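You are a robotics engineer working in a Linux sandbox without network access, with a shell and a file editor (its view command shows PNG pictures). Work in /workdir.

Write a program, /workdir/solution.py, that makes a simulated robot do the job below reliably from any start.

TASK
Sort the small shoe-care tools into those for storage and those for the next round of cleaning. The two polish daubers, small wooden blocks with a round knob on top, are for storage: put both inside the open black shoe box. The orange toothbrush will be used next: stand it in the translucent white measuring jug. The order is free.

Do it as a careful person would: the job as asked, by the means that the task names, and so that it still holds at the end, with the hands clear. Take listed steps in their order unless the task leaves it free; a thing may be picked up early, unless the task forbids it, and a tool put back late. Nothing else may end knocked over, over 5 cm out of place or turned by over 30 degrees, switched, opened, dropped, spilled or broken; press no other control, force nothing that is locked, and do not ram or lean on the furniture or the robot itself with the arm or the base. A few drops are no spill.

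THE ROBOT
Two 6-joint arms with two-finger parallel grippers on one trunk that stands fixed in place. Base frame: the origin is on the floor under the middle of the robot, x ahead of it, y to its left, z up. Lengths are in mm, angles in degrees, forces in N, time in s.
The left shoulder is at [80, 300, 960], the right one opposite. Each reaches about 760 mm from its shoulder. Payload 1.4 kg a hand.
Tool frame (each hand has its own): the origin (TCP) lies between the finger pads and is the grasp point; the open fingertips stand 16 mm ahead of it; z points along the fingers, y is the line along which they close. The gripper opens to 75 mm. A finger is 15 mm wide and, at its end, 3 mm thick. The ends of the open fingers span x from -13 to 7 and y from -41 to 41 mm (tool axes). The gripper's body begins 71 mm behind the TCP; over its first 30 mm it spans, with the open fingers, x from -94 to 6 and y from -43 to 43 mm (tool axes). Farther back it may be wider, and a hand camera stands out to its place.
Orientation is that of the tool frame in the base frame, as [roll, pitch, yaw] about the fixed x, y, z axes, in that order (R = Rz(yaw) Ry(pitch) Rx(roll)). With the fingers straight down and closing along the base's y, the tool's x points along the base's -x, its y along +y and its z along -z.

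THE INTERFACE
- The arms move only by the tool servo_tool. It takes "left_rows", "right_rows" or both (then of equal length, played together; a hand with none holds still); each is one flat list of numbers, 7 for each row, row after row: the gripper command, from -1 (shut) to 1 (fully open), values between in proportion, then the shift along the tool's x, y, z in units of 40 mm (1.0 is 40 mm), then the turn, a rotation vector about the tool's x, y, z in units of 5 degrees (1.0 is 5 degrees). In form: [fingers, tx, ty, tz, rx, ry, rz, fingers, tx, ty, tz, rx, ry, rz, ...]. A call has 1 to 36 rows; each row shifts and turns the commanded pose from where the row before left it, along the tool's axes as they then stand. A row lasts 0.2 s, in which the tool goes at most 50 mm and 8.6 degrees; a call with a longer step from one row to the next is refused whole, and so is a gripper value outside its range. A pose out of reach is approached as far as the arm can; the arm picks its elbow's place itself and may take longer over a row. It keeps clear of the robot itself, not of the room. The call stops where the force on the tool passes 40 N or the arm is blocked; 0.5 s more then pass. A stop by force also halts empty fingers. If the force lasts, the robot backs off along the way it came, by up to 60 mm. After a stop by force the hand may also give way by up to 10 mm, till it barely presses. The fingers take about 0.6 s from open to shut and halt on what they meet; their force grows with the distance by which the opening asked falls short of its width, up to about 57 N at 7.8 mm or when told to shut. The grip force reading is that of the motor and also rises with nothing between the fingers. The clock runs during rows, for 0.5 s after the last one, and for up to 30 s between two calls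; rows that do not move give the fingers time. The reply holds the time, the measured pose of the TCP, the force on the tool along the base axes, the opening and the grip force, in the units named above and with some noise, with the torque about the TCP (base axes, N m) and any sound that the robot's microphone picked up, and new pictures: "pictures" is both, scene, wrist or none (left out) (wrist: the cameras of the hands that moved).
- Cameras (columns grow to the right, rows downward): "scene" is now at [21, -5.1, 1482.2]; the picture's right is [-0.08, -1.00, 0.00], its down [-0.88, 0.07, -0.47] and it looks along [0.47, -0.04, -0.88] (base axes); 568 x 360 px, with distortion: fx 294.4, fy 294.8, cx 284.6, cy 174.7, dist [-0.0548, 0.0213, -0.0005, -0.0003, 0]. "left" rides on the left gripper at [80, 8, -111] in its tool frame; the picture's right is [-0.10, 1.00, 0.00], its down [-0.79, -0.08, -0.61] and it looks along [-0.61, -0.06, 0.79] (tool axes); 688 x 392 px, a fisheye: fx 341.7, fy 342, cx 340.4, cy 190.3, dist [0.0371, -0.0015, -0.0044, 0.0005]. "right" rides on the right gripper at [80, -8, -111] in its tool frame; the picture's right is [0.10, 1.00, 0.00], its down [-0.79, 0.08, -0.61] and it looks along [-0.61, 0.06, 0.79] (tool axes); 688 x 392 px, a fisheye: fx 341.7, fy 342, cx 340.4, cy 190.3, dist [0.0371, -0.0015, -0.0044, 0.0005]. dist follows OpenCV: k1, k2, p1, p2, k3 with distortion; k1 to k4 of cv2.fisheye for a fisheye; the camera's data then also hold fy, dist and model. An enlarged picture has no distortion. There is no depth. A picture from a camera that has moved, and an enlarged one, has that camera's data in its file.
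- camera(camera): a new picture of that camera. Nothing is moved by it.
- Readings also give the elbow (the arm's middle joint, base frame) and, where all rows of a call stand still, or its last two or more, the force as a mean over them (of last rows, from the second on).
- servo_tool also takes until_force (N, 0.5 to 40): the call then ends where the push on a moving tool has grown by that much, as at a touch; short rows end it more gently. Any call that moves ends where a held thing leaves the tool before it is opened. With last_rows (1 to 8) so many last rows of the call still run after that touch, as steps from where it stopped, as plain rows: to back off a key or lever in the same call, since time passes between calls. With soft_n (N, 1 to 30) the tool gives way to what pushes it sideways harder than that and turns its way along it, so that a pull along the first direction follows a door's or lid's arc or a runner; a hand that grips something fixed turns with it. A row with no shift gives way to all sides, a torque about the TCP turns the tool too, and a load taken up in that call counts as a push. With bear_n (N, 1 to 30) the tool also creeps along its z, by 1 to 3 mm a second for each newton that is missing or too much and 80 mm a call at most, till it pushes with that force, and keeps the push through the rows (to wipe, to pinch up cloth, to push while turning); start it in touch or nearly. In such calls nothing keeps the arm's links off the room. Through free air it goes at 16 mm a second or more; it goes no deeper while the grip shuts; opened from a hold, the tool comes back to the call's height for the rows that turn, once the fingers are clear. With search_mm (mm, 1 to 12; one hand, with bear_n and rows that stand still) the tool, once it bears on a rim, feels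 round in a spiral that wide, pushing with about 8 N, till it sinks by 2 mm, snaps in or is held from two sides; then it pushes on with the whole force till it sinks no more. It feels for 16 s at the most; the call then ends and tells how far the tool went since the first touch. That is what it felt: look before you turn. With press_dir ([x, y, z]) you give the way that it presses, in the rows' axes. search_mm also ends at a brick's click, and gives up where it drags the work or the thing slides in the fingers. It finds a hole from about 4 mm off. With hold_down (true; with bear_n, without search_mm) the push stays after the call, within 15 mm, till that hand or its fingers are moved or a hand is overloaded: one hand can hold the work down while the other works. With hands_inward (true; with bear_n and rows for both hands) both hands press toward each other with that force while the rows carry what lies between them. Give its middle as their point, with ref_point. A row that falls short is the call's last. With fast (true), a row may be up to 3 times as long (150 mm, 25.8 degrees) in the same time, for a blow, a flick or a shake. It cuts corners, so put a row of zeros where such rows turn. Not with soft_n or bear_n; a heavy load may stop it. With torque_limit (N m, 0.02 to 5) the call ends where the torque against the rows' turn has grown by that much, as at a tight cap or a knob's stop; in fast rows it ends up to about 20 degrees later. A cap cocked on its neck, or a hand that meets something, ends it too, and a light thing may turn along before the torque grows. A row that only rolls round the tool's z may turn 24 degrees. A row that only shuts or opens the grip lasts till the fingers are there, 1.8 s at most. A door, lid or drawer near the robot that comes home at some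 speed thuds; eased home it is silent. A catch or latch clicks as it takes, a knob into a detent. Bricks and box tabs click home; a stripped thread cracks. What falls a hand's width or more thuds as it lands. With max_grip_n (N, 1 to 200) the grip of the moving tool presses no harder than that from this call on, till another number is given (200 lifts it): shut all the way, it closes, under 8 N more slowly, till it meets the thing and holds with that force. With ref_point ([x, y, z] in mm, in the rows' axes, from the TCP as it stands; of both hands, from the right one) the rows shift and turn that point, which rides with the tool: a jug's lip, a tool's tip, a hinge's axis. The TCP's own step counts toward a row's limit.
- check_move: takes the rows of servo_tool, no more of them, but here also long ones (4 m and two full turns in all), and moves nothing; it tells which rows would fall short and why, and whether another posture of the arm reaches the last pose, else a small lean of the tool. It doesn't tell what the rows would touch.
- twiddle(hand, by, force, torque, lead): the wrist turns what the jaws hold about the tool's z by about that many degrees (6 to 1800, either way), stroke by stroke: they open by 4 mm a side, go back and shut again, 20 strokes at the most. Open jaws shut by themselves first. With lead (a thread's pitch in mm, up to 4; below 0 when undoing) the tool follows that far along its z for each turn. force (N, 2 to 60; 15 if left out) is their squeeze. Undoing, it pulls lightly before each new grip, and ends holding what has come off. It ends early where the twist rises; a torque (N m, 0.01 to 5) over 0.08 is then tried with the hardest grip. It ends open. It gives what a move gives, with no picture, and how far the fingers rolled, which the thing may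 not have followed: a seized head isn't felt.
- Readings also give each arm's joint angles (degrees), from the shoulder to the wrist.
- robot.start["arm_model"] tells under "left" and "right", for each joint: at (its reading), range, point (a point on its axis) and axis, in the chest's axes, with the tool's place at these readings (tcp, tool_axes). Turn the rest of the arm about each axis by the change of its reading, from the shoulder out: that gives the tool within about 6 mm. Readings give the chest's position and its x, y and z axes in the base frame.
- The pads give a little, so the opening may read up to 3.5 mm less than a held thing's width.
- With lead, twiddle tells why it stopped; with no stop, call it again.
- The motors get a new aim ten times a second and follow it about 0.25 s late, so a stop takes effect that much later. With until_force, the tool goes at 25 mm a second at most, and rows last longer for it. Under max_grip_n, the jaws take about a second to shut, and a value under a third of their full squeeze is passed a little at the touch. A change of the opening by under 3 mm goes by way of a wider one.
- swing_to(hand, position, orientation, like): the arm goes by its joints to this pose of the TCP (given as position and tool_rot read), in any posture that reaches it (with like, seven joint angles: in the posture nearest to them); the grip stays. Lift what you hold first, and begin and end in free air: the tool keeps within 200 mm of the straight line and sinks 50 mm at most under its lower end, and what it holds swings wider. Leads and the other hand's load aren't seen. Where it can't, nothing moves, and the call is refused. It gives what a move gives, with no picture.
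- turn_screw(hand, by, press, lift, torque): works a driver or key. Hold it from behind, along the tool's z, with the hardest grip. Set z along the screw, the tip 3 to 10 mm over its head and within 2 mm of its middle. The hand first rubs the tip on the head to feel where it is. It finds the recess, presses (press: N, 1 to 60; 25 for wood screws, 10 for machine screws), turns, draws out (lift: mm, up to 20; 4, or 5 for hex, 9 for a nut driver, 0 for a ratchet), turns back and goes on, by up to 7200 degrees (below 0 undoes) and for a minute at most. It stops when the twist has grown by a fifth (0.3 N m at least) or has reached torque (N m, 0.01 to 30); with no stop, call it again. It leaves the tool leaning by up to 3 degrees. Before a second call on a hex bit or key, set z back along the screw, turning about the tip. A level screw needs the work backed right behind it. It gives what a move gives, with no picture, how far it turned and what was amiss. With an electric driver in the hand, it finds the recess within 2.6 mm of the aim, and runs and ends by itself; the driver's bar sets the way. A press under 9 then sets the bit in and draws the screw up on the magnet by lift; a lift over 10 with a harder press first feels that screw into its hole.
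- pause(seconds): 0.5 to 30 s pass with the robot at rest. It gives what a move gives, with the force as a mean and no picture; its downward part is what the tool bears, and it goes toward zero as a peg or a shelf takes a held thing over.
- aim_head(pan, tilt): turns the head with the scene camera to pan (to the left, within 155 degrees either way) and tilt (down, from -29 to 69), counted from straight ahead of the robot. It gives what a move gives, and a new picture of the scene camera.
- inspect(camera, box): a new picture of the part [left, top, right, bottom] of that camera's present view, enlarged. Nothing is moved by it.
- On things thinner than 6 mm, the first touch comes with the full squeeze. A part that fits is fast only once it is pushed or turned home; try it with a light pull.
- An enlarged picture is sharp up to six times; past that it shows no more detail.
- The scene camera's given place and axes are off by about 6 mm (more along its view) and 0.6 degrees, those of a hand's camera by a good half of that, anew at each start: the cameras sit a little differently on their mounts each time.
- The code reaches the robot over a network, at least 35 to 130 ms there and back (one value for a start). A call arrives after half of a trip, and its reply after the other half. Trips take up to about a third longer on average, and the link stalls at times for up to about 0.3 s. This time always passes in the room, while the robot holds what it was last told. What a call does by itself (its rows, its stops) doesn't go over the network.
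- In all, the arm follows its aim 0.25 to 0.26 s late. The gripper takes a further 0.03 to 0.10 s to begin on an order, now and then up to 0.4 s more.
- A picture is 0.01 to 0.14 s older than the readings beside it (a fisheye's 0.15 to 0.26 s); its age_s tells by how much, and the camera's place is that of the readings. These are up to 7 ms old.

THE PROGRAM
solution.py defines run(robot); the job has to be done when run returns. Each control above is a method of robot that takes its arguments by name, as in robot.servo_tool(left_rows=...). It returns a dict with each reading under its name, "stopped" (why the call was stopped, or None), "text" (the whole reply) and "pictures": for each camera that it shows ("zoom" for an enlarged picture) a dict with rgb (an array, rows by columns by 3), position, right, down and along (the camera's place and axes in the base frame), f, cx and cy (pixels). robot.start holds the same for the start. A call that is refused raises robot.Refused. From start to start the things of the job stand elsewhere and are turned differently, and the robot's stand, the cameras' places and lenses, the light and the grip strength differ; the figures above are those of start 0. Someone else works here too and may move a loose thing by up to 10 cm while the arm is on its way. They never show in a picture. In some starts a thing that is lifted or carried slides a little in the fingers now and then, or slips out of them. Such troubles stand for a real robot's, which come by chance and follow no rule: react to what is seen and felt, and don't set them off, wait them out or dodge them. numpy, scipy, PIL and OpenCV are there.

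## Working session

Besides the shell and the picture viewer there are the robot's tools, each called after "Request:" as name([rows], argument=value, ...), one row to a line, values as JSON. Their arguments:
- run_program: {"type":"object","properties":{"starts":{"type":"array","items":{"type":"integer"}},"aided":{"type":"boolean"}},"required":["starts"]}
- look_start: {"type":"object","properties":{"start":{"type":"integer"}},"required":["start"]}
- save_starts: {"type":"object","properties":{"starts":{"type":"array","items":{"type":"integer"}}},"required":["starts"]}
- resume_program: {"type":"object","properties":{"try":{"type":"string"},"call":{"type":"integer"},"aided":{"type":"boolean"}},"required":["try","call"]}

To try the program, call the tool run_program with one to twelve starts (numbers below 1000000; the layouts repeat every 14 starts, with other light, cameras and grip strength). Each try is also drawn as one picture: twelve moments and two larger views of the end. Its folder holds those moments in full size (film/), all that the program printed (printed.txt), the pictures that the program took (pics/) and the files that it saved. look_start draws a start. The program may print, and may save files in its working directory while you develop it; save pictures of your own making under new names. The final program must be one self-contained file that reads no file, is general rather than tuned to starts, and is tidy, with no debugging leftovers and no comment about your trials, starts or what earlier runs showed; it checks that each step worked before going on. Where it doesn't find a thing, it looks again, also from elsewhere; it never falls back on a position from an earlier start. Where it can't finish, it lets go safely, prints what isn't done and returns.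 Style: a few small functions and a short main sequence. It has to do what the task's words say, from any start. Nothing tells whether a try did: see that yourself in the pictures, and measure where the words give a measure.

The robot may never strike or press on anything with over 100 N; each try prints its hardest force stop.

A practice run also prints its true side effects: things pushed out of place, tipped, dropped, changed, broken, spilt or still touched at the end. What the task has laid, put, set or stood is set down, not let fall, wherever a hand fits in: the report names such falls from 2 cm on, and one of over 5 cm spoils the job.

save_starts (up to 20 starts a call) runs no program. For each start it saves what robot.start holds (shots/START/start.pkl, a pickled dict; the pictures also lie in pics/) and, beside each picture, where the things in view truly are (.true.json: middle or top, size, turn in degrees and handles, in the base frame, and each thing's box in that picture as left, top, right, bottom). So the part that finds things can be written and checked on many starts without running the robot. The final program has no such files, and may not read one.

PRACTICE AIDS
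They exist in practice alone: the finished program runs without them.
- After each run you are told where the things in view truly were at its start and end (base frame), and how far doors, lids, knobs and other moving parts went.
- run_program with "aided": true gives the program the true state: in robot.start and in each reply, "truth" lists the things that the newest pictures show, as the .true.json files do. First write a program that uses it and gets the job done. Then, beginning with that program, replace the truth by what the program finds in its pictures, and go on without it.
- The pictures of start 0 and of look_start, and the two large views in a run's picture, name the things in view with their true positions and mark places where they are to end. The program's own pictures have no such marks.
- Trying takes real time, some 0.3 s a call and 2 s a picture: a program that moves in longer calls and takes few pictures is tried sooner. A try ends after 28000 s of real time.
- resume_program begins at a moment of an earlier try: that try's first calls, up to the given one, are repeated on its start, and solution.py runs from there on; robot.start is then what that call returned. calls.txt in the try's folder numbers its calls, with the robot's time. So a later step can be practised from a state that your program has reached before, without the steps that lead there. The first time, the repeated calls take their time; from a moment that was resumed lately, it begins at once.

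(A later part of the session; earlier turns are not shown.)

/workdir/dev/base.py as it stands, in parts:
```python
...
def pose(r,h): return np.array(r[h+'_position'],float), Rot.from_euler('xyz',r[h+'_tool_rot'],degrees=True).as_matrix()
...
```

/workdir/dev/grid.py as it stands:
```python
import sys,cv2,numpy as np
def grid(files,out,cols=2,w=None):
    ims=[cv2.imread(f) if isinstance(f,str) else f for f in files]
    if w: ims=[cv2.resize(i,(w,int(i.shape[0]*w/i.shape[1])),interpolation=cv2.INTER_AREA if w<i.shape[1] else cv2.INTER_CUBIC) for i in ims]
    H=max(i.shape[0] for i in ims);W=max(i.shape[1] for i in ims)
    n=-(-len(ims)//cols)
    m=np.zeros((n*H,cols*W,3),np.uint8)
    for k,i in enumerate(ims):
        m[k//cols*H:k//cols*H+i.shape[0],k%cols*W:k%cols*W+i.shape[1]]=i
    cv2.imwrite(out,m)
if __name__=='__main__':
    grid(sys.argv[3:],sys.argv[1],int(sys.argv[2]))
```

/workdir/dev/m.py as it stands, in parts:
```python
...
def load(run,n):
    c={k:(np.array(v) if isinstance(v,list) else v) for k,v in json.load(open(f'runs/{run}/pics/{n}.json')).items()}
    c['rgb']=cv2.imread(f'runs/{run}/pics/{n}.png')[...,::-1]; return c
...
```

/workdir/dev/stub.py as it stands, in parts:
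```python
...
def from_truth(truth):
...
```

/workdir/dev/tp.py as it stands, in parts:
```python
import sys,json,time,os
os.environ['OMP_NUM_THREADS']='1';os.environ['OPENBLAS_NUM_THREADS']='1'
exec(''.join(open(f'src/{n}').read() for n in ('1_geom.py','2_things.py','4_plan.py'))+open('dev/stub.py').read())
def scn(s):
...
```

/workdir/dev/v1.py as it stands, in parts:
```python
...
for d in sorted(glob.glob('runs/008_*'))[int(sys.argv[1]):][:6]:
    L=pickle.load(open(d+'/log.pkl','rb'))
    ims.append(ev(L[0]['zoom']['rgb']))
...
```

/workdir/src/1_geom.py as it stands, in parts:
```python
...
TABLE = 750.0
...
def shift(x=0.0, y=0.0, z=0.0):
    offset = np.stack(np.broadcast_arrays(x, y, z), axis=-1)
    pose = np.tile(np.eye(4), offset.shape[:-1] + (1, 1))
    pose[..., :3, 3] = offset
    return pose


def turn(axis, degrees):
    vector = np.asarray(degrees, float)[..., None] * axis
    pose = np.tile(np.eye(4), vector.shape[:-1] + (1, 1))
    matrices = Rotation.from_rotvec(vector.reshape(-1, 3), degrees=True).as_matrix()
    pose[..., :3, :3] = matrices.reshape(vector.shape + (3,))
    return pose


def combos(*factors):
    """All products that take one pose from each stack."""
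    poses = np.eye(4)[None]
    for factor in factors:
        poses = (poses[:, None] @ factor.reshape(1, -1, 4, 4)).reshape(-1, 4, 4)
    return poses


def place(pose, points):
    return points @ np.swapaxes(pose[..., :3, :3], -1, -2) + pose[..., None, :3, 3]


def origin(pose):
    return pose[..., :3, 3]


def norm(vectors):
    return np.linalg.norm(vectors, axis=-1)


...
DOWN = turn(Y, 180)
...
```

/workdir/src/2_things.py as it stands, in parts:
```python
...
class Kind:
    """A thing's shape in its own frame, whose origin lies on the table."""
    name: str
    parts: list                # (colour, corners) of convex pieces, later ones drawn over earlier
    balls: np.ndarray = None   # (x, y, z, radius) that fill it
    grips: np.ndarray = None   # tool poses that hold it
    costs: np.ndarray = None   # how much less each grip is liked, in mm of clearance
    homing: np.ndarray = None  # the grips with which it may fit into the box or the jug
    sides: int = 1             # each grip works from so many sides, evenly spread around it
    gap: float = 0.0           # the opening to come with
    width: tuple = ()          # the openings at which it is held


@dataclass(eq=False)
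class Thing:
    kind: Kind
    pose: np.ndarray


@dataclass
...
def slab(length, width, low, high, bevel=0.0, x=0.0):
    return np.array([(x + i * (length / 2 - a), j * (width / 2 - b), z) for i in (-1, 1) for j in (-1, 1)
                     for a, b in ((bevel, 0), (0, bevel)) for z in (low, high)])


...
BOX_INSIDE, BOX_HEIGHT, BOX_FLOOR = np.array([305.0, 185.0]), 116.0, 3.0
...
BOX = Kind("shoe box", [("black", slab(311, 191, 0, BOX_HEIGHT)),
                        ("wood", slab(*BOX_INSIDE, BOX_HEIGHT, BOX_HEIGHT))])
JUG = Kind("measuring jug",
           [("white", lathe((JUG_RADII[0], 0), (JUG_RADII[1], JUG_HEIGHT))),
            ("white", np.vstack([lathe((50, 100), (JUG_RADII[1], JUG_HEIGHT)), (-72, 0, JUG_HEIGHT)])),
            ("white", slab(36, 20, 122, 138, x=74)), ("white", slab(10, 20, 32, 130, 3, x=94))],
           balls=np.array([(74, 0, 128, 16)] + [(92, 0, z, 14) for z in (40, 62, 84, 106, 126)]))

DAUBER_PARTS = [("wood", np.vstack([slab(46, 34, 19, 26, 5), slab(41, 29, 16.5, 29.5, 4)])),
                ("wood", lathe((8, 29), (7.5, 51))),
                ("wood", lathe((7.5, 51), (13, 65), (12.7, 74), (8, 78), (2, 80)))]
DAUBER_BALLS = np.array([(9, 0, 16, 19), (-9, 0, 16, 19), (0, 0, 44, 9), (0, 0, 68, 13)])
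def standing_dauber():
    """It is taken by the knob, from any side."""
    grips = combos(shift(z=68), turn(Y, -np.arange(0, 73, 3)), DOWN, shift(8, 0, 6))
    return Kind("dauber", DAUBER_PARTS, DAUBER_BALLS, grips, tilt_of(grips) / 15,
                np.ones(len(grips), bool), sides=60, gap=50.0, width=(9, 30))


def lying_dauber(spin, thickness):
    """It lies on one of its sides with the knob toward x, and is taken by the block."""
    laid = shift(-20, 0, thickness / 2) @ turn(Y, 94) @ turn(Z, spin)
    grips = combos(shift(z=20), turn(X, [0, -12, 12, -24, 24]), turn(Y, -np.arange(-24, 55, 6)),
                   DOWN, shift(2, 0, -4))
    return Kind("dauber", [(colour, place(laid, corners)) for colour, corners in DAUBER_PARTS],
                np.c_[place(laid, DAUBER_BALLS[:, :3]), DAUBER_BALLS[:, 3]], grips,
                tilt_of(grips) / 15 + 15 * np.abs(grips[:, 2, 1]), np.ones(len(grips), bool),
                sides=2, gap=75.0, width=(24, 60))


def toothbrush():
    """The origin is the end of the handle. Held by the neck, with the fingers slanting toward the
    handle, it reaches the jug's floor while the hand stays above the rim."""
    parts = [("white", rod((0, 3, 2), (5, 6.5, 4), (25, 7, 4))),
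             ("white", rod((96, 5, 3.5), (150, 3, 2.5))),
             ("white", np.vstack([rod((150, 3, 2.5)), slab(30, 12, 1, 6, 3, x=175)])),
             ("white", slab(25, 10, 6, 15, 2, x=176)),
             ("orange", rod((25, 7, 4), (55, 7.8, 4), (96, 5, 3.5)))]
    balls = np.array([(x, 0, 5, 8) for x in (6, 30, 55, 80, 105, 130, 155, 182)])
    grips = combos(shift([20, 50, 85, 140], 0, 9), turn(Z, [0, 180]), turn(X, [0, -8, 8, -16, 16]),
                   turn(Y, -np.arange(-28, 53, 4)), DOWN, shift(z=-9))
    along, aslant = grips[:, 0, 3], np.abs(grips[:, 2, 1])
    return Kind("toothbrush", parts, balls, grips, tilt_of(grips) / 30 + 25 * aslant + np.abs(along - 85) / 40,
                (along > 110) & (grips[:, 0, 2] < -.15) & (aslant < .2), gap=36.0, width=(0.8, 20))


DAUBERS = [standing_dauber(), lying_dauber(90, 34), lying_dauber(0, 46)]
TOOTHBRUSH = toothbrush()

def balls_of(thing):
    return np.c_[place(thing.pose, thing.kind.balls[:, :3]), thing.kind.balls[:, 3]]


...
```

View /workdir/dev/v.png

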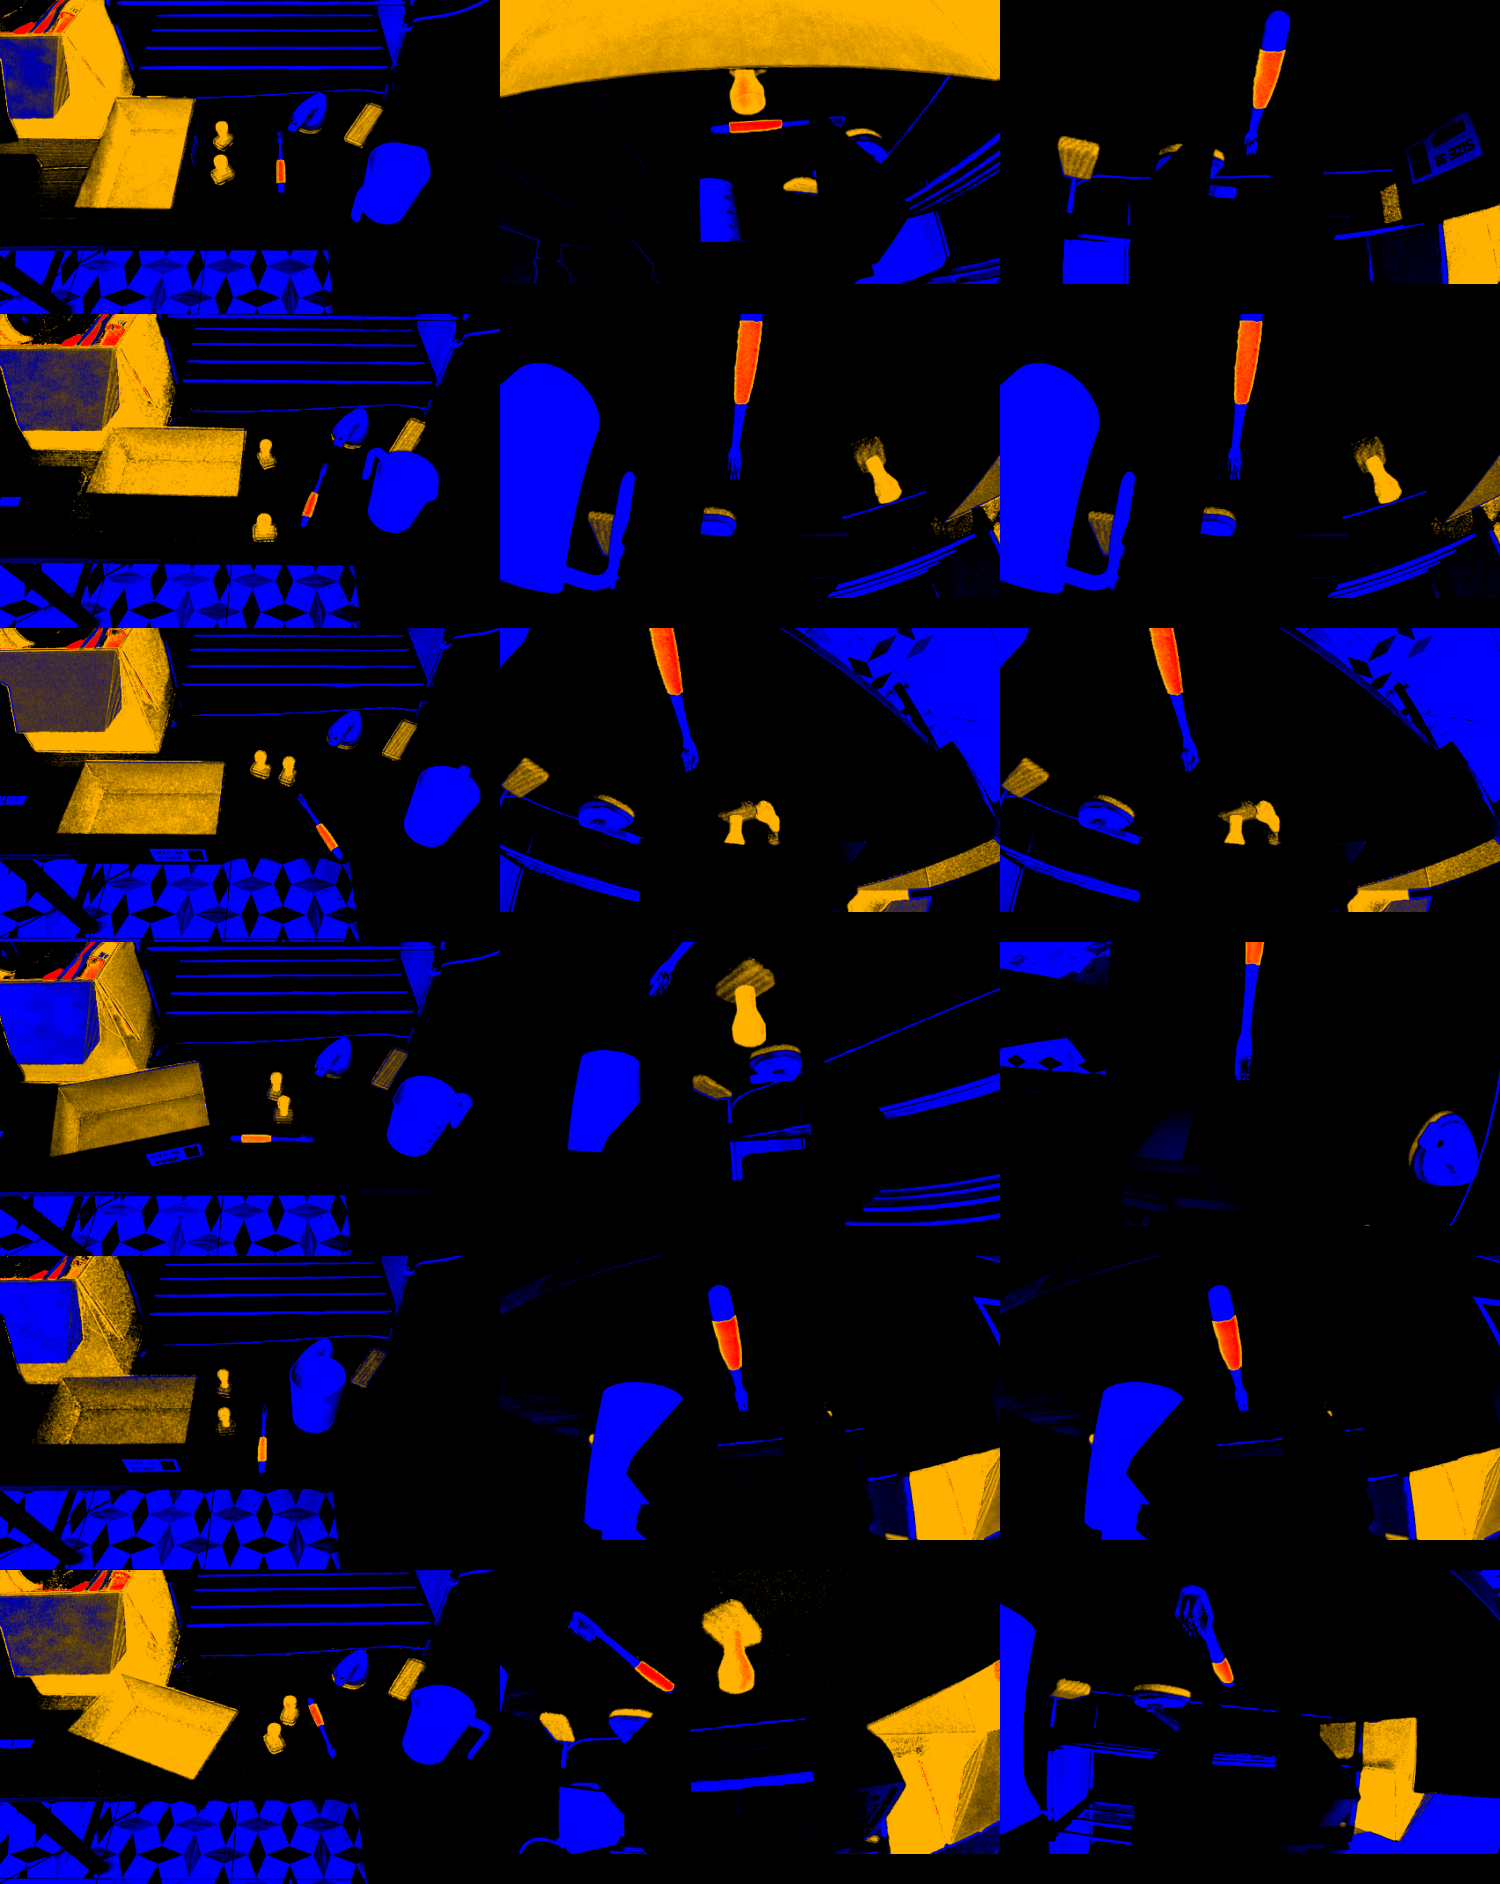

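```bash
cd /workdir && cat > src/3_see.py <<'E'
# ---------------------------------------------------------------- seeing

SEEN = 0.55  # the least score of a fit that counts
FLAT = np.array([X, Y])


def ramp(values, low, high):
    return np.clip((values - low) / (high - low), 0, 1)


def crop(image, corner, size):
    matrix = np.array([[1, 0, -corner[0]], [0, 1, -corner[1]]], float)
    return cv2.warpAffine(image, matrix, tuple(map(int, size)), flags=cv2.INTER_NEAREST)


def fill(image, pixels, value):
    cv2.fillConvexPoly(image, cv2.convexHull((pixels * 8 + .5).astype(np.int32)), value, shift=3)


class View:
    """A picture with its camera, maps (0 to 1) of where it shows each colour, and of what is open to view."""

    def __init__(self, picture):
        self.camera, self.eye = picture, np.array(picture["position"], float)
        self.axes = np.array([picture[axis] for axis in ("right", "down", "along")], float)
        logs = np.log(np.asarray(picture["rgb"], np.float32) + 15)
        low, high = np.percentile(logs[..., 1], (10, 35))
        self.logs = logs - np.median(logs[(logs[..., 1] >= low) & (logs[..., 1] <= high)], 0)
        red, green, blue = np.moveaxis(self.logs, -1, 0)
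        self.colours = {"wood": ramp(red - blue, .14, .3), "orange": ramp(red - green, .25, .4),
                        "white": ramp(self.logs.min(-1), .35, .7) * ramp(np.ptp(logs, axis=-1), .38, .25)}
        self.open = np.ones(red.shape, np.float32)

    def project(self, points):
        camera, local = self.camera, (points - self.eye) @ self.axes.T
        aside = norm(local[..., :2]) + 1e-9
        if camera.get("model") == "fisheye":
            angle = np.minimum(np.arctan2(aside, local[..., 2]), 1.5)
            radius = angle * np.polyval([*camera["dist"][::-1], 1], angle ** 2)
        else:
            radius = aside / np.maximum(local[..., 2], aside / 3)
        focal = camera["f"], camera.get("fy", camera["f"])
        return local[..., :2] * (radius / aside)[..., None] * focal + (camera["cx"], camera["cy"])

    def outlines(self, thing):
        return [(colour, self.project(place(thing.pose, corners))) for colour, corners in thing.kind.parts]

    def mask(self, things, margin=0.0):
        """The pixels that the things cover, widened by a margin in mm."""
        mask = np.zeros_like(self.open)
        for thing in things:
            own = np.zeros_like(mask)
            for _, pixels in self.outlines(thing):
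                fill(own, pixels, 1)
            width = 2 * int(margin * self.camera["f"] / norm(middle(thing) - self.eye) + .5) + 1
            mask = np.maximum(mask, cv2.dilate(own, np.ones((width, width), np.uint8)))
        return mask

    def pass_over(self, things):
        self.open *= 1 - self.mask(things, 3)


def slide(view, thing, reach, plane=FLAT, doubt=0.0):
    """Shift the thing in a plane, by up to reach, to where its outline fits the picture best.
    The score is about 1 for a perfect fit, less by doubt at the end of the reach."""
    centre, outlines = middle(thing), view.outlines(thing)
    scale = (view.project(centre + plane) - view.project(centre)).T
    margin = np.ceil(reach * norm(scale)).astype(int)
    blur = thing.kind.halo * norm(scale).max()
    pixels = np.clip(np.vstack([pixels for _, pixels in outlines]), -margin, view.open.shape[::-1] + margin)
    corner = np.floor(pixels.min(0) - 2.5 * blur)
    size = (pixels.max(0) + 2.5 * blur - corner).astype(int) + 2
    seen = crop(view.open, corner - margin, size + 2 * margin)
    agreement, ideal = 0, 0
    for colour in view.colours.keys() & {colour for colour, _ in outlines}:
        mask = np.zeros(size[::-1], np.float32)
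        for other, pixels in outlines:
            fill(mask, pixels - corner, float(other == colour))
        stencil = mask - cv2.GaussianBlur(mask, (0, 0), blur)
        window = crop(view.colours[colour], corner - margin, size + 2 * margin) - .5
        agreement += cv2.matchTemplate(window * seen, stencil, cv2.TM_CCORR)
        ideal += np.abs(stencil) / 2
    score = agreement / (.7 * cv2.matchTemplate(seen, ideal, cv2.TM_CCORR) + .3 * ideal.sum() + 1e-6)
    offsets = (np.stack(np.indices(score.shape)[::-1], -1) - margin) @ np.linalg.inv(scale).T
    far = (offsets ** 2).sum(-1) / reach ** 2
    score = np.where(far <= 1, score - doubt * far, -1)
    best = np.unravel_index(score.argmax(), score.shape)
    return Thing(thing.kind, shift(*(offsets[best] @ plane)) @ thing.pose, score[best])


def surest(things):
    return max(things, key=lambda thing: thing.score)


def turned(thing, angles):
    """Copies of the thing, turned about the upright through its middle."""
    about = shift(*middle(thing))
    return [Thing(thing.kind, about @ turn(Z, angle) @ np.linalg.inv(about) @ thing.pose) for angle in angles]


def refine(view, thing, reach=14.0):
    step = thing.kind.step
    for part in (.6, .3, .15, .07):
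        thing = surest(slide(view, copy, reach) for copy in turned(thing, (0, -part * step, part * step)))
        reach = max(reach / 2, 6)
    return thing


def guesses(kind, spots):
    """The thing with its middle at each spot, turned every way."""
    things = [Thing(kind, shift(*spot) @ shift(*-kind.middle[:2])) for spot in spots]
    return [copy for thing in things for copy in turned(thing, np.arange(0, kind.period, kind.step))]


def search(view, kinds, spots, reach):
    """The best fit of one of the kinds within reach of one of the spots."""
    rough = [slide(view, thing, reach) for kind in kinds for thing in guesses(kind, spots)]
    rough.sort(key=lambda thing: -thing.score)
    return surest(refine(view, thing) for thing in rough[:4])
E
python3 - <<'E'
import re
s=open('/workdir/src/2_things.py').read()
s=s.replace('''    parts: list                # (colour, corners) of convex pieces, later ones drawn over earlier
''','''    parts: list                # (colour, corners) of convex pieces, later ones drawn over earlier
    halo: float                # how far around its outline a picture is compared
    step: float                # it is looked for in turns of this size ...
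    period: float              # ... up to the turn after which it looks the same
''')
s=s.replace('''    width: tuple = ()          # the openings at which it is held
''','''    width: tuple = ()          # the openings at which it is held

    def __post_init__(self):
        corners = np.vstack([corners for _, corners in self.parts])
        self.middle = (corners.min(0) + corners.max(0)) / 2
''')
s=s.replace('''    kind: Kind
    pose: np.ndarray
''','''    kind: Kind
    pose: np.ndarray
    score: float = 0.0  # how well it fits the picture that it was found in
''')
s=s.replace('''("wood", slab(*BOX_INSIDE, BOX_HEIGHT, BOX_HEIGHT))])''','''("wood", slab(*BOX_INSIDE, BOX_HEIGHT, BOX_HEIGHT))], 14, 15, 180)''')
s=s.replace('''("white", slab(10, 20, 32, 130, 3, x=94))],
''','''("white", slab(10, 20, 32, 130, 3, x=94))], 10, 30, 360,
''')
s=s.replace('Kind("dauber", DAUBER_PARTS, DAUBER_BALLS,','Kind("dauber", DAUBER_PARTS, 7, 45, 180, DAUBER_BALLS,')
s=s.replace('for colour, corners in DAUBER_PARTS],\n','for colour, corners in DAUBER_PARTS], 7, 30, 360,\n')
s=s.replace('Kind("toothbrush", parts, balls,','Kind("toothbrush", parts, 6, 10, 360, balls,')
s=s.replace('''def balls_of(thing):''','''def middle(thing):
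    return origin(thing.pose) + thing.pose[:3, :3] @ thing.kind.middle


def balls_of(thing):''')
s=s.replace('shift(z=68), turn(Y, -np.arange(0, 73, 3)), DOWN, shift(8, 0, 6)','shift(z=69), turn(Y, -np.arange(0, 73, 3)), DOWN, shift(6, 0, 3)')
s=s.replace('def lying_dauber(spin, thickness):','def lying_dauber(spin, thickness, slope):').replace('turn(Y, 94)','turn(Y, 90 + slope)').replace('lying_dauber(90, 34), lying_dauber(0, 46)','lying_dauber(90, 34, 5), lying_dauber(0, 46, 14)')
open('/workdir/src/2_things.py','w').write(s)
E
cat > dev/vis.py <<'E'
import sys,json,time,os,pickle,glob
os.environ['OMP_NUM_THREADS']='1';os.environ['OPENBLAS_NUM_THREADS']='1'
sys.path.insert(0,'dev')
from grid import grid
exec(''.join(open(f'src/{n}').read() for n in ('1_geom.py','2_things.py','3_see.py','4_plan.py'))+open('dev/stub.py').read())
cv2.setNumThreads(1)
def logs(pat='runs/00[568]_*'):
    for d in sorted(glob.glob(pat)):
        if os.path.exists(d+'/log.pkl'): yield d.split('/')[1],pickle.load(open(d+'/log.pkl','rb'))
def draw(view,things,k=1,im=None,col=(0,255,0)):
    if im is None: im=cv2.resize(np.ascontiguousarray(view.camera['rgb'][...,::-1]),None,fx=k,fy=k,interpolation=cv2.INTER_CUBIC)
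    for t in things:
        for c,p in view.outlines(t):
            cv2.polylines(im,[cv2.convexHull(((p+.5)*k*16-8).astype(np.int32))],True,col,1,cv2.LINE_AA,4)
        if t.score: cv2.putText(im,f'{t.score:.2f}',tuple(map(int,view.project(middle(t))*k+(15,0))),0,.5,(0,255,255),1,cv2.LINE_AA)
    return im
def yaw(t): return np.degrees(np.arctan2(t.pose[1,0],t.pose[0,0]))
def err(t,true):
    p=t.kind.period
    return f'{t.kind.name[:3]}{DAUBERS.index(t.kind) if t.kind in DAUBERS else ""} {t.score:.2f} ({middle(t)[0]-middle(true)[0]:.0f},{middle(t)[1]-middle(true)[1]:.0f},{(yaw(t)-yaw(true)+p/2)%p-p/2:.0f})'
E
cat > dev/t1.py <<'E'
exec(open('dev/vis.py').read())
SP=origin(combos(shift([500,680],0,TABLE),shift(y=np.arange(-360,361,180))))
ims=[]
for n,L in logs():
    e=L[0]; sc=from_truth(e.get('all',e['truth'])); v=View(e['zoom']); t0=time.time(); out=[];F=[]
    for kinds,trues in (([BOX],[sc.box]),([JUG],[sc.jug]),([TOOTHBRUSH],sc.loose),(DAUBERS[:2],sc.loose),(DAUBERS[:2],sc.loose),(DAUBERS[:2],sc.loose)):
        t=search(v,kinds,SP,130); v.pass_over([t]); F.append(t)
        out.append(err(t,min(trues,key=lambda x:norm(middle(x)-middle(t)))))
    print(n[4:],f'{time.time()-t0:.1f}',*out,flush=True); ims.append(draw(v,F))
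grid(ims[-12:],'dev/v.png',3)
E
python3 dev/t1.py
```

```text
start0 2.8 sho 0.60 (7,3,0) mea 0.91 (6,-3,1) too 0.69 (6,0,-0) dau0 0.63 (12,1,5) dau0 0.59 (8,-1,-87) dau0 0.54 (3,0,1)
start5 2.8 sho 0.55 (-8,4,0) mea 0.80 (-11,8,2) too 0.60 (-11,5,-0) dau0 0.66 (-11,7,3) dau0 0.60 (-12,4,-25) dau0 0.57 (-13,10,6)
start5 2.7 sho 0.54 (-8,2,2) mea 0.80 (-11,8,2) too 0.61 (-11,5,0) dau0 0.65 (-6,7,6) dau0 0.63 (-12,4,-27) dau0 0.55 (-12,8,-27)
start7 2.8 sho 0.66 (7,8,0) mea 0.90 (6,0,-0) too 0.71 (7,4,-1) dau0 0.67 (11,6,-1) dau0 0.63 (12,6,22) dau0 0.58 (6,6,-1)
start14 2.9 sho 0.65 (7,1,-0) mea 0.90 (8,-4,0) too 0.70 (10,-1,-0) dau0 0.69 (9,1,1) dau0 0.68 (15,1,8) dau0 0.55 (17,-2,9)
start15 2.8 sho 0.66 (8,8,-0) mea 0.88 (14,2,1) too 0.74 (11,5,-0) dau0 0.74 (11,8,1) dau0 0.65 (16,9,4) dau0 0.55 (16,11,62)
start16 2.8 sho 0.61 (20,4,-0) mea 0.91 (13,2,0) too 0.69 (14,4,-0) dau0 0.68 (19,5,1) dau0 0.67 (17,7,3) dau0 0.59 (10,5,0)
start17 2.8 sho 0.59 (5,10,-0) mea 0.88 (6,12,1) too 0.64 (7,12,-0) dau0 0.67 (9,14,4) dau0 0.62 (10,14,1) dau0 0.58 (13,15,-3)
start20 3.0 sho 0.59 (7,4,-0) mea 0.88 (-0,4,2) too 0.64 (1,5,-1) dau0 0.67 (5,6,2) dau0 0.65 (8,4,-3) dau0 0.59 (-0,2,3)
start22 3.1 sho 0.76 (-1,9,1) mea 0.88 (0,10,2) too 0.71 (2,9,0) dau0 0.68 (4,10,3) dau0 0.68 (3,11,10) dau0 0.60 (-2,12,1)
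start23 3.1 sho 0.66 (-3,-6,-0) mea 0.86 (-1,-2,-0) too 0.68 (-4,-5,0) dau0 0.64 (-4,-1,-2) dau0 0.66 (0,-1,-0) dau0 0.58 (-1,2,-2)
start24 3.1 sho 0.67 (-5,-6,0) mea 0.78 (-3,-3,4) too 0.66 (-3,-5,0) dau0 0.69 (-3,-2,1) dau0 0.66 (-3,-2,4) dau0 0.58 (-0,0,1)
start25 3.0 sho 0.60 (0,-4,0) mea 0.83 (7,-9,-2) too 0.74 (5,-5,0) dau0 0.68 (5,-2,-7) dau0 0.67 (8,-3,1) dau0 0.54 (2,-1,19)
start26 2.7 sho 0.61 (-4,-7,1) mea 0.89 (3,-10,2) too 0.68 (-1,-5,1) dau0 0.62 (-2,-4,-6) dau0 0.63 (1,-5,1) dau0 0.56 (1,-2,-5)
start27 3.0 sho 0.65 (13,1,-1) mea 0.84 (10,-4,-2) too 0.77 (11,0,0) dau0 0.68 (17,3,3) dau0 0.68 (15,1,-2) dau0 0.55 (20,5,5)
start32 3.0 sho 0.72 (4,4,0) mea 0.86 (3,-6,3) too 0.72 (7,-3,0) dau0 0.66 (6,4,2) dau0 0.63 (14,3,2) dau0 0.54 (17,1,2)
```

```bash
cd /workdir && python3 - <<'E'
s=open('/workdir/src/3_see.py').read()
s=s.replace("size + 2 * margin) - .5\n","size + 2 * margin)\n").replace("ideal += np.abs(stencil) / 2","ideal += stencil * mask")
open('/workdir/src/3_see.py','w').write(s)
E
cat > dev/t2.py <<'E'
exec(open('dev/vis.py').read())
np.set_printoptions(precision=2)
for n,L in logs():
    e=L[0]; sc=from_truth(e.get('all',e['truth'])); v=View(e['zoom']); out=[]
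    def stat(t,i,name):
        m=np.zeros_like(v.open); o=v.outlines(t); fill(m,o[i][1],1)
        for c,p in o[i+1:]: fill(m,p,0)
        m=cv2.erode(m,np.ones((3,3)))>0; l=v.logs[m]
        if len(l): out.append(f'{name} rb{np.percentile(l[:,0]-l[:,2],(15,50))} rg{np.median(l[:,0]-l[:,1]):.2f} l{np.median(l[:,0]):.2f}')
    stat(refine(v,sc.box,25),1,'box')
    for t in sc.loose:
        t=refine(v,t,25)
        if t.kind is TOOTHBRUSH: stat(t,4,'or')
        else: d=t
    stat(d,0,'blk');stat(d,2,'knob')
    m=v.mask([Thing(JUG,shift(560,-60,750))])>0; l=v.logs[m]; l=l[l[:,0]<.3]
    print(n[9:],*out,'tab',np.percentile(l[:,0]-l[:,2],(50,95)))
E
python3 dev/t2.py
```

```text
0 box rb[0.31 0.35] rg0.14 l0.76 or rb[0.54 0.73] rg0.40 l1.14 blk rb[0.18 0.29] rg0.13 l0.74 knob rb[0.41 0.55] rg0.25 l0.89 tab [0.04 0.1 ]
5 box rb[0.29 0.34] rg0.14 l0.68 or rb[0.56 0.75] rg0.41 l1.02 blk rb[0.22 0.29] rg0.14 l0.55 knob rb[0.42 0.53] rg0.24 l0.82 tab [0.03 0.07]
5 box rb[0.29 0.34] rg0.16 l0.69 or rb[0.57 0.76] rg0.43 l1.03 blk rb[0.21 0.28] rg0.15 l0.59 knob rb[0.42 0.51] rg0.24 l0.79 tab [0.03 0.07]
7 box rb[0.32 0.35] rg0.15 l0.78 or rb[0.71 0.77] rg0.42 l1.03 blk rb[0.23 0.29] rg0.13 l0.48 knob rb[0.41 0.54] rg0.24 l0.82 tab [0.06 0.15]
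14 box rb[0.33 0.35] rg0.15 l0.75 or rb[0.64 0.76] rg0.43 l1.14 blk rb[0.24 0.31] rg0.16 l0.80 knob rb[0.44 0.55] rg0.26 l0.87 tab [0.05 0.08]
15 box rb[0.32 0.36] rg0.15 l0.76 or rb[0.65 0.78] rg0.43 l1.00 blk rb[0.29 0.33] rg0.16 l0.74 knob rb[0.44 0.55] rg0.26 l0.92 tab [0.05 0.07]
16 box rb[0.31 0.34] rg0.14 l0.77 or rb[0.65 0.75] rg0.41 l0.99 blk rb[0.27 0.32] rg0.16 l0.83 knob rb[0.42 0.53] rg0.24 l0.91 tab [0.04 0.09]
17 box rb[0.29 0.33] rg0.14 l0.65 or rb[0.57 0.75] rg0.42 l1.00 blk rb[0.22 0.27] rg0.13 l0.65 knob rb[0.42 0.52] rg0.24 l0.83 tab [0.02 0.05]
20 box rb[0.3  0.34] rg0.15 l0.77 or rb[0.63 0.76] rg0.42 l1.02 blk rb[0.24 0.28] rg0.13 l0.59 knob rb[0.43 0.53] rg0.25 l0.84 tab [0.04 0.09]
22 box rb[0.32 0.36] rg0.15 l0.76 or rb[0.61 0.77] rg0.43 l1.09 blk rb[0.28 0.33] rg0.17 l0.77 knob rb[0.46 0.57] rg0.26 l0.87 tab [0.06 0.11]
23 box rb[0.33 0.36] rg0.16 l0.74 or rb[0.68 0.72] rg0.41 l0.97 blk rb[0.26 0.32] rg0.16 l0.80 knob rb[0.49 0.58] rg0.27 l0.95 tab [0.05 0.09]
24 box rb[0.32 0.36] rg0.16 l0.77 or rb[0.61 0.77] rg0.44 l1.01 blk rb[0.26 0.32] rg0.16 l0.69 knob rb[0.47 0.57] rg0.27 l0.89 tab [0.04 0.09]
25 box rb[0.31 0.36] rg0.15 l0.77 or rb[0.69 0.78] rg0.43 l1.04 blk rb[0.25 0.31] rg0.15 l0.82 knob rb[0.45 0.56] rg0.26 l0.95 tab [0.06 0.18]
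26 box rb[0.31 0.34] rg0.15 l0.78 or rb[0.61 0.76] rg0.43 l1.02 blk rb[0.24 0.32] rg0.17 l0.72 knob rb[0.38 0.53] rg0.26 l0.90 tab [0.04 0.08]
27 box rb[0.31 0.34] rg0.15 l0.69 or rb[0.63 0.75] rg0.40 l1.02 blk rb[0.26 0.3 ] rg0.14 l0.77 knob rb[0.45 0.54] rg0.25 l0.92 tab [0.04 0.07]
32 box rb[0.31 0.34] rg0.15 l0.77 or rb[0.69 0.76] rg0.43 l0.99 blk rb[0.25 0.3 ] rg0.15 l0.72 knob rb[0.44 0.52] rg0.24 l0.95 tab [0.04 0.08]
```

```bash
cd /workdir && sed -i 's/ramp(red - blue, .14, .3)/ramp(red - blue, .12, .24)/; s/ramp(red - green, .25, .4)/ramp(red - green, .27, .37)/' src/3_see.py && python3 dev/t1.py
```

```text
start0 2.8 sho 0.61 (4,1,-0) mea 0.91 (6,-3,1) too 0.70 (6,0,-0) dau0 0.68 (12,1,5) dau0 0.66 (8,3,1) dau1 0.44 (291,-253,116)
start5 2.7 sho 0.60 (-7,-0,0) mea 0.80 (-11,8,2) too 0.61 (-11,5,-0) dau0 0.73 (-11,7,5) dau0 0.66 (-9,4,-0) dau0 0.50 (234,-237,50)
start5 3.0 sho 0.60 (-7,-0,0) mea 0.80 (-11,8,2) too 0.62 (-11,5,0) dau0 0.71 (-6,7,6) dau0 0.67 (-12,4,-27) dau1 0.51 (89,-352,-69)
start7 2.8 sho 0.63 (7,8,0) mea 0.90 (6,0,-0) too 0.72 (7,4,-1) dau0 0.70 (11,6,-1) dau0 0.69 (15,6,-1) dau1 0.49 (191,-265,35)
start14 2.8 sho 0.63 (6,1,-0) mea 0.90 (8,-4,0) too 0.71 (10,-1,-0) dau0 0.72 (9,1,-0) dau0 0.71 (15,1,8) dau0 0.47 (275,-245,88)
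start15 2.9 sho 0.66 (8,8,-0) mea 0.88 (14,2,1) too 0.75 (11,5,-0) dau0 0.72 (13,7,-5) dau0 0.65 (16,9,-3) dau0 0.53 (208,-181,56)
start16 2.9 sho 0.62 (19,5,-0) mea 0.91 (13,2,0) too 0.72 (17,3,-0) dau0 0.71 (17,7,4) dau0 0.69 (19,5,1) dau0 0.51 (150,-154,80)
start17 2.8 sho 0.66 (4,9,-0) mea 0.88 (6,12,1) too 0.65 (7,12,-0) dau0 0.71 (9,14,4) dau0 0.70 (10,14,-6) dau0 0.51 (62,-172,61)
start20 2.8 sho 0.62 (5,1,-1) mea 0.88 (-0,4,2) too 0.68 (3,3,-1) dau0 0.72 (8,4,3) dau0 0.71 (6,6,2) dau1 0.47 (176,-243,0)
start22 2.9 sho 0.73 (2,8,-0) mea 0.88 (0,10,2) too 0.73 (2,9,0) dau0 0.70 (4,10,-3) dau0 0.69 (4,10,3) dau1 0.50 (110,-267,-170)
start23 2.9 sho 0.67 (-3,-6,-0) mea 0.86 (-1,-2,-0) too 0.69 (-4,-5,0) dau0 0.67 (-1,-1,1) dau0 0.68 (0,-1,0) dau1 0.51 (55,-274,-179)
start24 3.0 sho 0.69 (-7,-5,0) mea 0.78 (-3,-3,4) too 0.67 (-5,-5,0) dau0 0.73 (-3,-0,7) dau0 0.66 (-6,-4,-7) dau0 0.52 (160,-249,63)
start25 3.1 sho 0.63 (-1,-5,-0) mea 0.83 (7,-9,-2) too 0.75 (5,-5,0) dau0 0.67 (8,-3,-1) dau0 0.68 (5,-2,-5) dau1 0.47 (129,-234,117)
start26 3.1 sho 0.63 (-5,-8,1) mea 0.89 (3,-10,2) too 0.68 (-1,-5,2) dau0 0.67 (-2,-3,-6) dau0 0.68 (1,-5,-1) dau1 0.47 (43,-225,159)
start27 3.0 sho 0.66 (11,2,-1) mea 0.85 (10,-4,-2) too 0.79 (11,0,0) dau0 0.75 (13,3,-0) dau0 0.70 (17,2,-2) dau1 0.48 (200,-174,134)
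start32 3.1 sho 0.69 (4,4,-0) mea 0.86 (3,-6,3) too 0.74 (7,-3,0) dau0 0.70 (6,4,2) dau0 0.65 (14,3,-52) dau0 0.50 (210,-230,86)
```

View /workdir/dev/v.png

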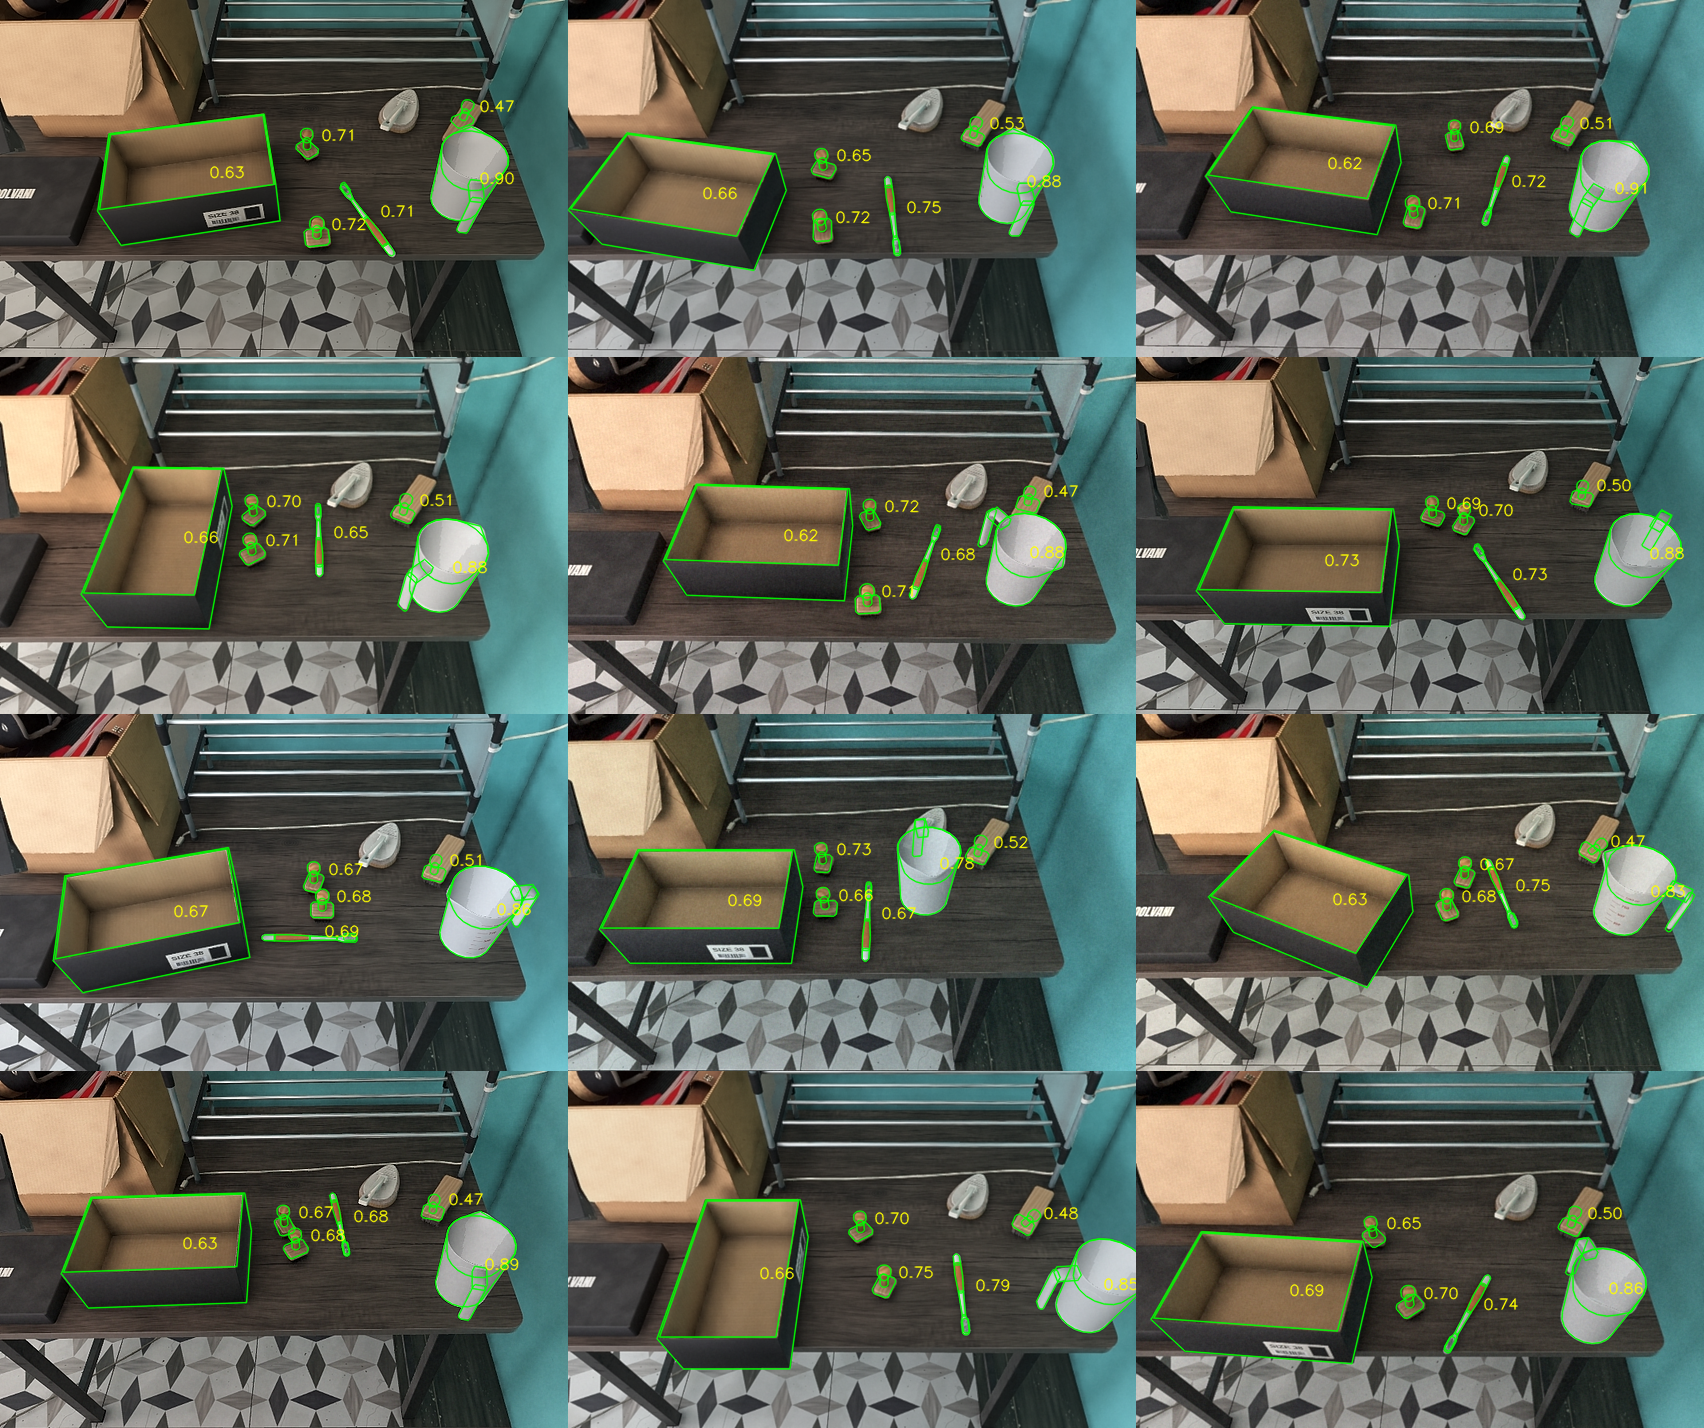

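```bash
cd /workdir && python3 - <<'E'
s=open('/workdir/src/3_see.py').read()
s=s.replace('''self.colours = {"wood": ramp(red - blue, .12, .24), "orange"''','''self.colours = {"tan": ramp(red - blue, .12, .24) * ramp(red, .1, .4),
                        "brown": ramp(red - blue, .38, .48), "orange"''')
s=s.replace('''view.colours.keys() & {colour for colour, _ in outlines}''','''view.colours.keys() & {colour for colours, _ in outlines for colour in colours.split()}''')
s=s.replace('''        for other, pixels in outlines:
            fill(mask, pixels - corner, float(other == colour))
        stencil = mask - cv2''','''        for colours, pixels in outlines:
            fill(mask, pixels - corner, float(colour in colours))
        stencil = cv2.GaussianBlur(mask, (0, 0), blur / 4) - cv2''')
open('/workdir/src/3_see.py','w').write(s)
s=open('/workdir/src/2_things.py').read()
s=s.replace('("wood", lathe','("tan brown", lathe').replace('"wood"','"tan"')
open('/workdir/src/2_things.py','w').write(s)
E
python3 dev/t1.py
cat > dev/t3.py <<'E'
exec(open('dev/vis.py').read())
ims=[]
for n,L in list(logs())[4:10]:
  for e in L[1:4]:
    sc=from_truth(e.get('all',e['truth'])); v=View(e['zoom']); t0=time.time()
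    true=min(sc.loose,key=lambda t:norm(origin(t.pose)-origin(e['pose'])))
    F=[search(v,[k],[middle(true)*[1,1,0]+[0,0,750]],30) for k in (DAUBERS if true.kind in DAUBERS else [TOOTHBRUSH])]
    print(n[4:],f'{time.time()-t0:.1f}',*[err(t,true) for t in F])
    c=v.project(middle(F[0]))*2
    a=draw(v,F[:1],2); b=draw(v,F[:1],2,cv2.resize((np.dstack([v.colours['white'],v.colours['brown']*.6,v.colours['tan']])*255).astype(np.uint8),None,fx=2,fy=2))
    ims+=[crop(i,(c-150).astype(int),(300,300)) for i in (a,b)]
grid(ims,'dev/v.png',6)
E
python3 dev/t3.py
```

```text
start0 2.9 sho 0.75 (6,1,-0) mea 0.97 (6,-3,0) too 0.79 (6,0,-0) dau0 0.78 (6,1,-2) dau0 0.72 (9,1,-10) dau1 0.35 (288,-253,112)
start5 3.1 sho 0.64 (-13,2,0) mea 0.90 (-11,8,2) too 0.69 (-9,5,-0) dau0 0.81 (-9,5,2) dau0 0.70 (-12,4,-14) dau0 0.37 (237,-242,-41)
start5 3.0 sho 0.63 (-14,1,0) mea 0.90 (-11,8,2) too 0.69 (-9,5,0) dau0 0.80 (-9,5,2) dau0 0.70 (-12,4,-14) dau0 0.37 (240,-243,-34)
start7 3.1 sho 0.75 (7,8,0) mea 0.96 (6,2,2) too 0.82 (7,4,-1) dau0 0.84 (9,6,2) dau1 0.74 (48,9,-100) dau1 0.36 (194,-270,35)
start14 3.2 sho 0.75 (7,2,0) mea 0.97 (8,-4,0) too 0.81 (8,-1,-0) dau0 0.84 (9,-1,-2) dau0 0.79 (12,1,-2) dau1 0.35 (297,-261,121)
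start15 3.4 sho 0.74 (9,8,-0) mea 0.96 (14,2,0) too 0.82 (11,5,-0) dau0 0.90 (9,7,1) dau0 0.88 (13,7,0) dau1 0.37 (241,-191,155)
start16 3.2 sho 0.74 (19,3,-2) mea 0.97 (13,2,0) too 0.80 (17,3,-0) dau0 0.85 (17,5,-0) dau0 0.83 (19,5,-2) dau1 0.36 (183,-168,-179)
start17 3.3 sho 0.71 (5,11,-0) mea 0.96 (6,12,1) too 0.72 (7,12,-0) dau0 0.80 (8,12,-4) dau0 0.74 (7,12,7) dau0 0.35 (65,-175,59)
start20 3.3 sho 0.73 (5,3,-1) mea 0.96 (-0,4,-1) too 0.75 (3,3,-1) dau0 0.87 (5,5,2) dau0 0.76 (6,4,-3) dau1 0.36 (176,-245,0)
start22 3.2 sho 0.87 (2,8,-0) mea 0.95 (0,10,2) too 0.81 (2,9,0) dau0 0.85 (1,10,7) dau0 0.83 (1,10,-2) dau1 0.38 (110,-272,-175)
start23 2.6 sho 0.72 (-5,-6,-0) mea 0.94 (-1,-1,0) too 0.77 (-4,-3,-0) dau0 0.82 (-1,-3,-6) dau0 0.85 (-4,-1,8) dau0 0.37 (25,-266,80)
start24 3.0 sho 0.76 (-6,-5,0) mea 0.83 (-3,-4,4) too 0.75 (-3,-5,0) dau0 0.86 (-5,-3,1) dau0 0.84 (-3,-2,1) dau0 0.37 (160,-252,64)
start25 3.4 sho 0.74 (0,-4,-0) mea 0.92 (10,-9,1) too 0.83 (5,-5,0) dau0 0.87 (4,-3,-4) dau0 0.85 (5,-3,2) dau1 0.37 (135,-224,150)
start26 3.2 sho 0.69 (-6,-5,1) mea 0.97 (3,-10,-0) too 0.76 (-1,-5,2) dau0 0.79 (-2,-5,2) dau0 0.74 (-2,-5,10) dau1 0.34 (46,-228,159)
start27 3.3 sho 0.71 (13,2,-1) mea 0.93 (10,-3,1) too 0.86 (11,0,0) dau0 0.87 (14,1,4) dau0 0.87 (13,1,-2) dau1 0.36 (200,-174,139)
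start32 3.4 sho 0.83 (6,3,-1) mea 0.96 (3,-6,3) too 0.83 (7,-3,1) dau0 0.87 (6,2,-1) dau0 0.80 (11,3,5) dau0 0.37 (210,-232,86)
start14 0.8 dau0 0.94 (6,-1,-0) dau1 0.71 (30,-1,83) dau2 0.72 (28,-1,79)
start14 0.8 dau0 0.94 (11,-1,-5) dau1 0.81 (45,-0,-31) dau2 0.76 (48,1,-33)
start14 0.8 too 0.90 (7,-2,0)
start15 0.8 dau0 0.95 (9,6,1) dau1 0.68 (30,11,-175) dau2 0.92 (31,12,-175)
start15 0.8 dau0 0.93 (11,7,0) dau1 0.84 (42,14,117) dau2 0.77 (44,13,119)
start15 0.7 too 0.91 (13,5,-0)
start16 0.8 dau0 0.96 (15,4,4) dau1 0.73 (39,8,-156) dau2 0.86 (39,8,-158)
start16 0.8 dau0 0.95 (16,3,-0) dau1 0.74 (52,3,168) dau2 0.80 (50,3,170)
start16 0.6 too 0.89 (16,2,-0)
start17 0.8 dau0 0.93 (6,11,0) dau1 0.86 (34,18,73) dau2 0.79 (34,18,73)
start17 0.8 dau0 0.92 (6,12,1) dau1 0.81 (39,19,47) dau2 0.74 (42,20,46)
start17 0.6 too 0.87 (6,12,0)
start20 0.8 dau0 0.92 (3,4,2) dau1 0.66 (27,5,89) dau2 0.66 (23,7,85)
start20 0.8 dau0 0.91 (5,2,-4) dau1 0.76 (36,4,-20) dau2 0.80 (37,4,-19)
start20 0.7 too 0.85 (3,3,-1)
start22 0.8 dau0 0.90 (1,9,1) dau1 0.76 (32,8,-158) dau2 0.80 (33,8,-160)
start22 0.8 dau0 0.93 (1,9,-2) dau1 0.87 (33,11,-65) dau2 0.79 (35,11,-64)
start22 0.7 too 0.87 (1,8,0)
```

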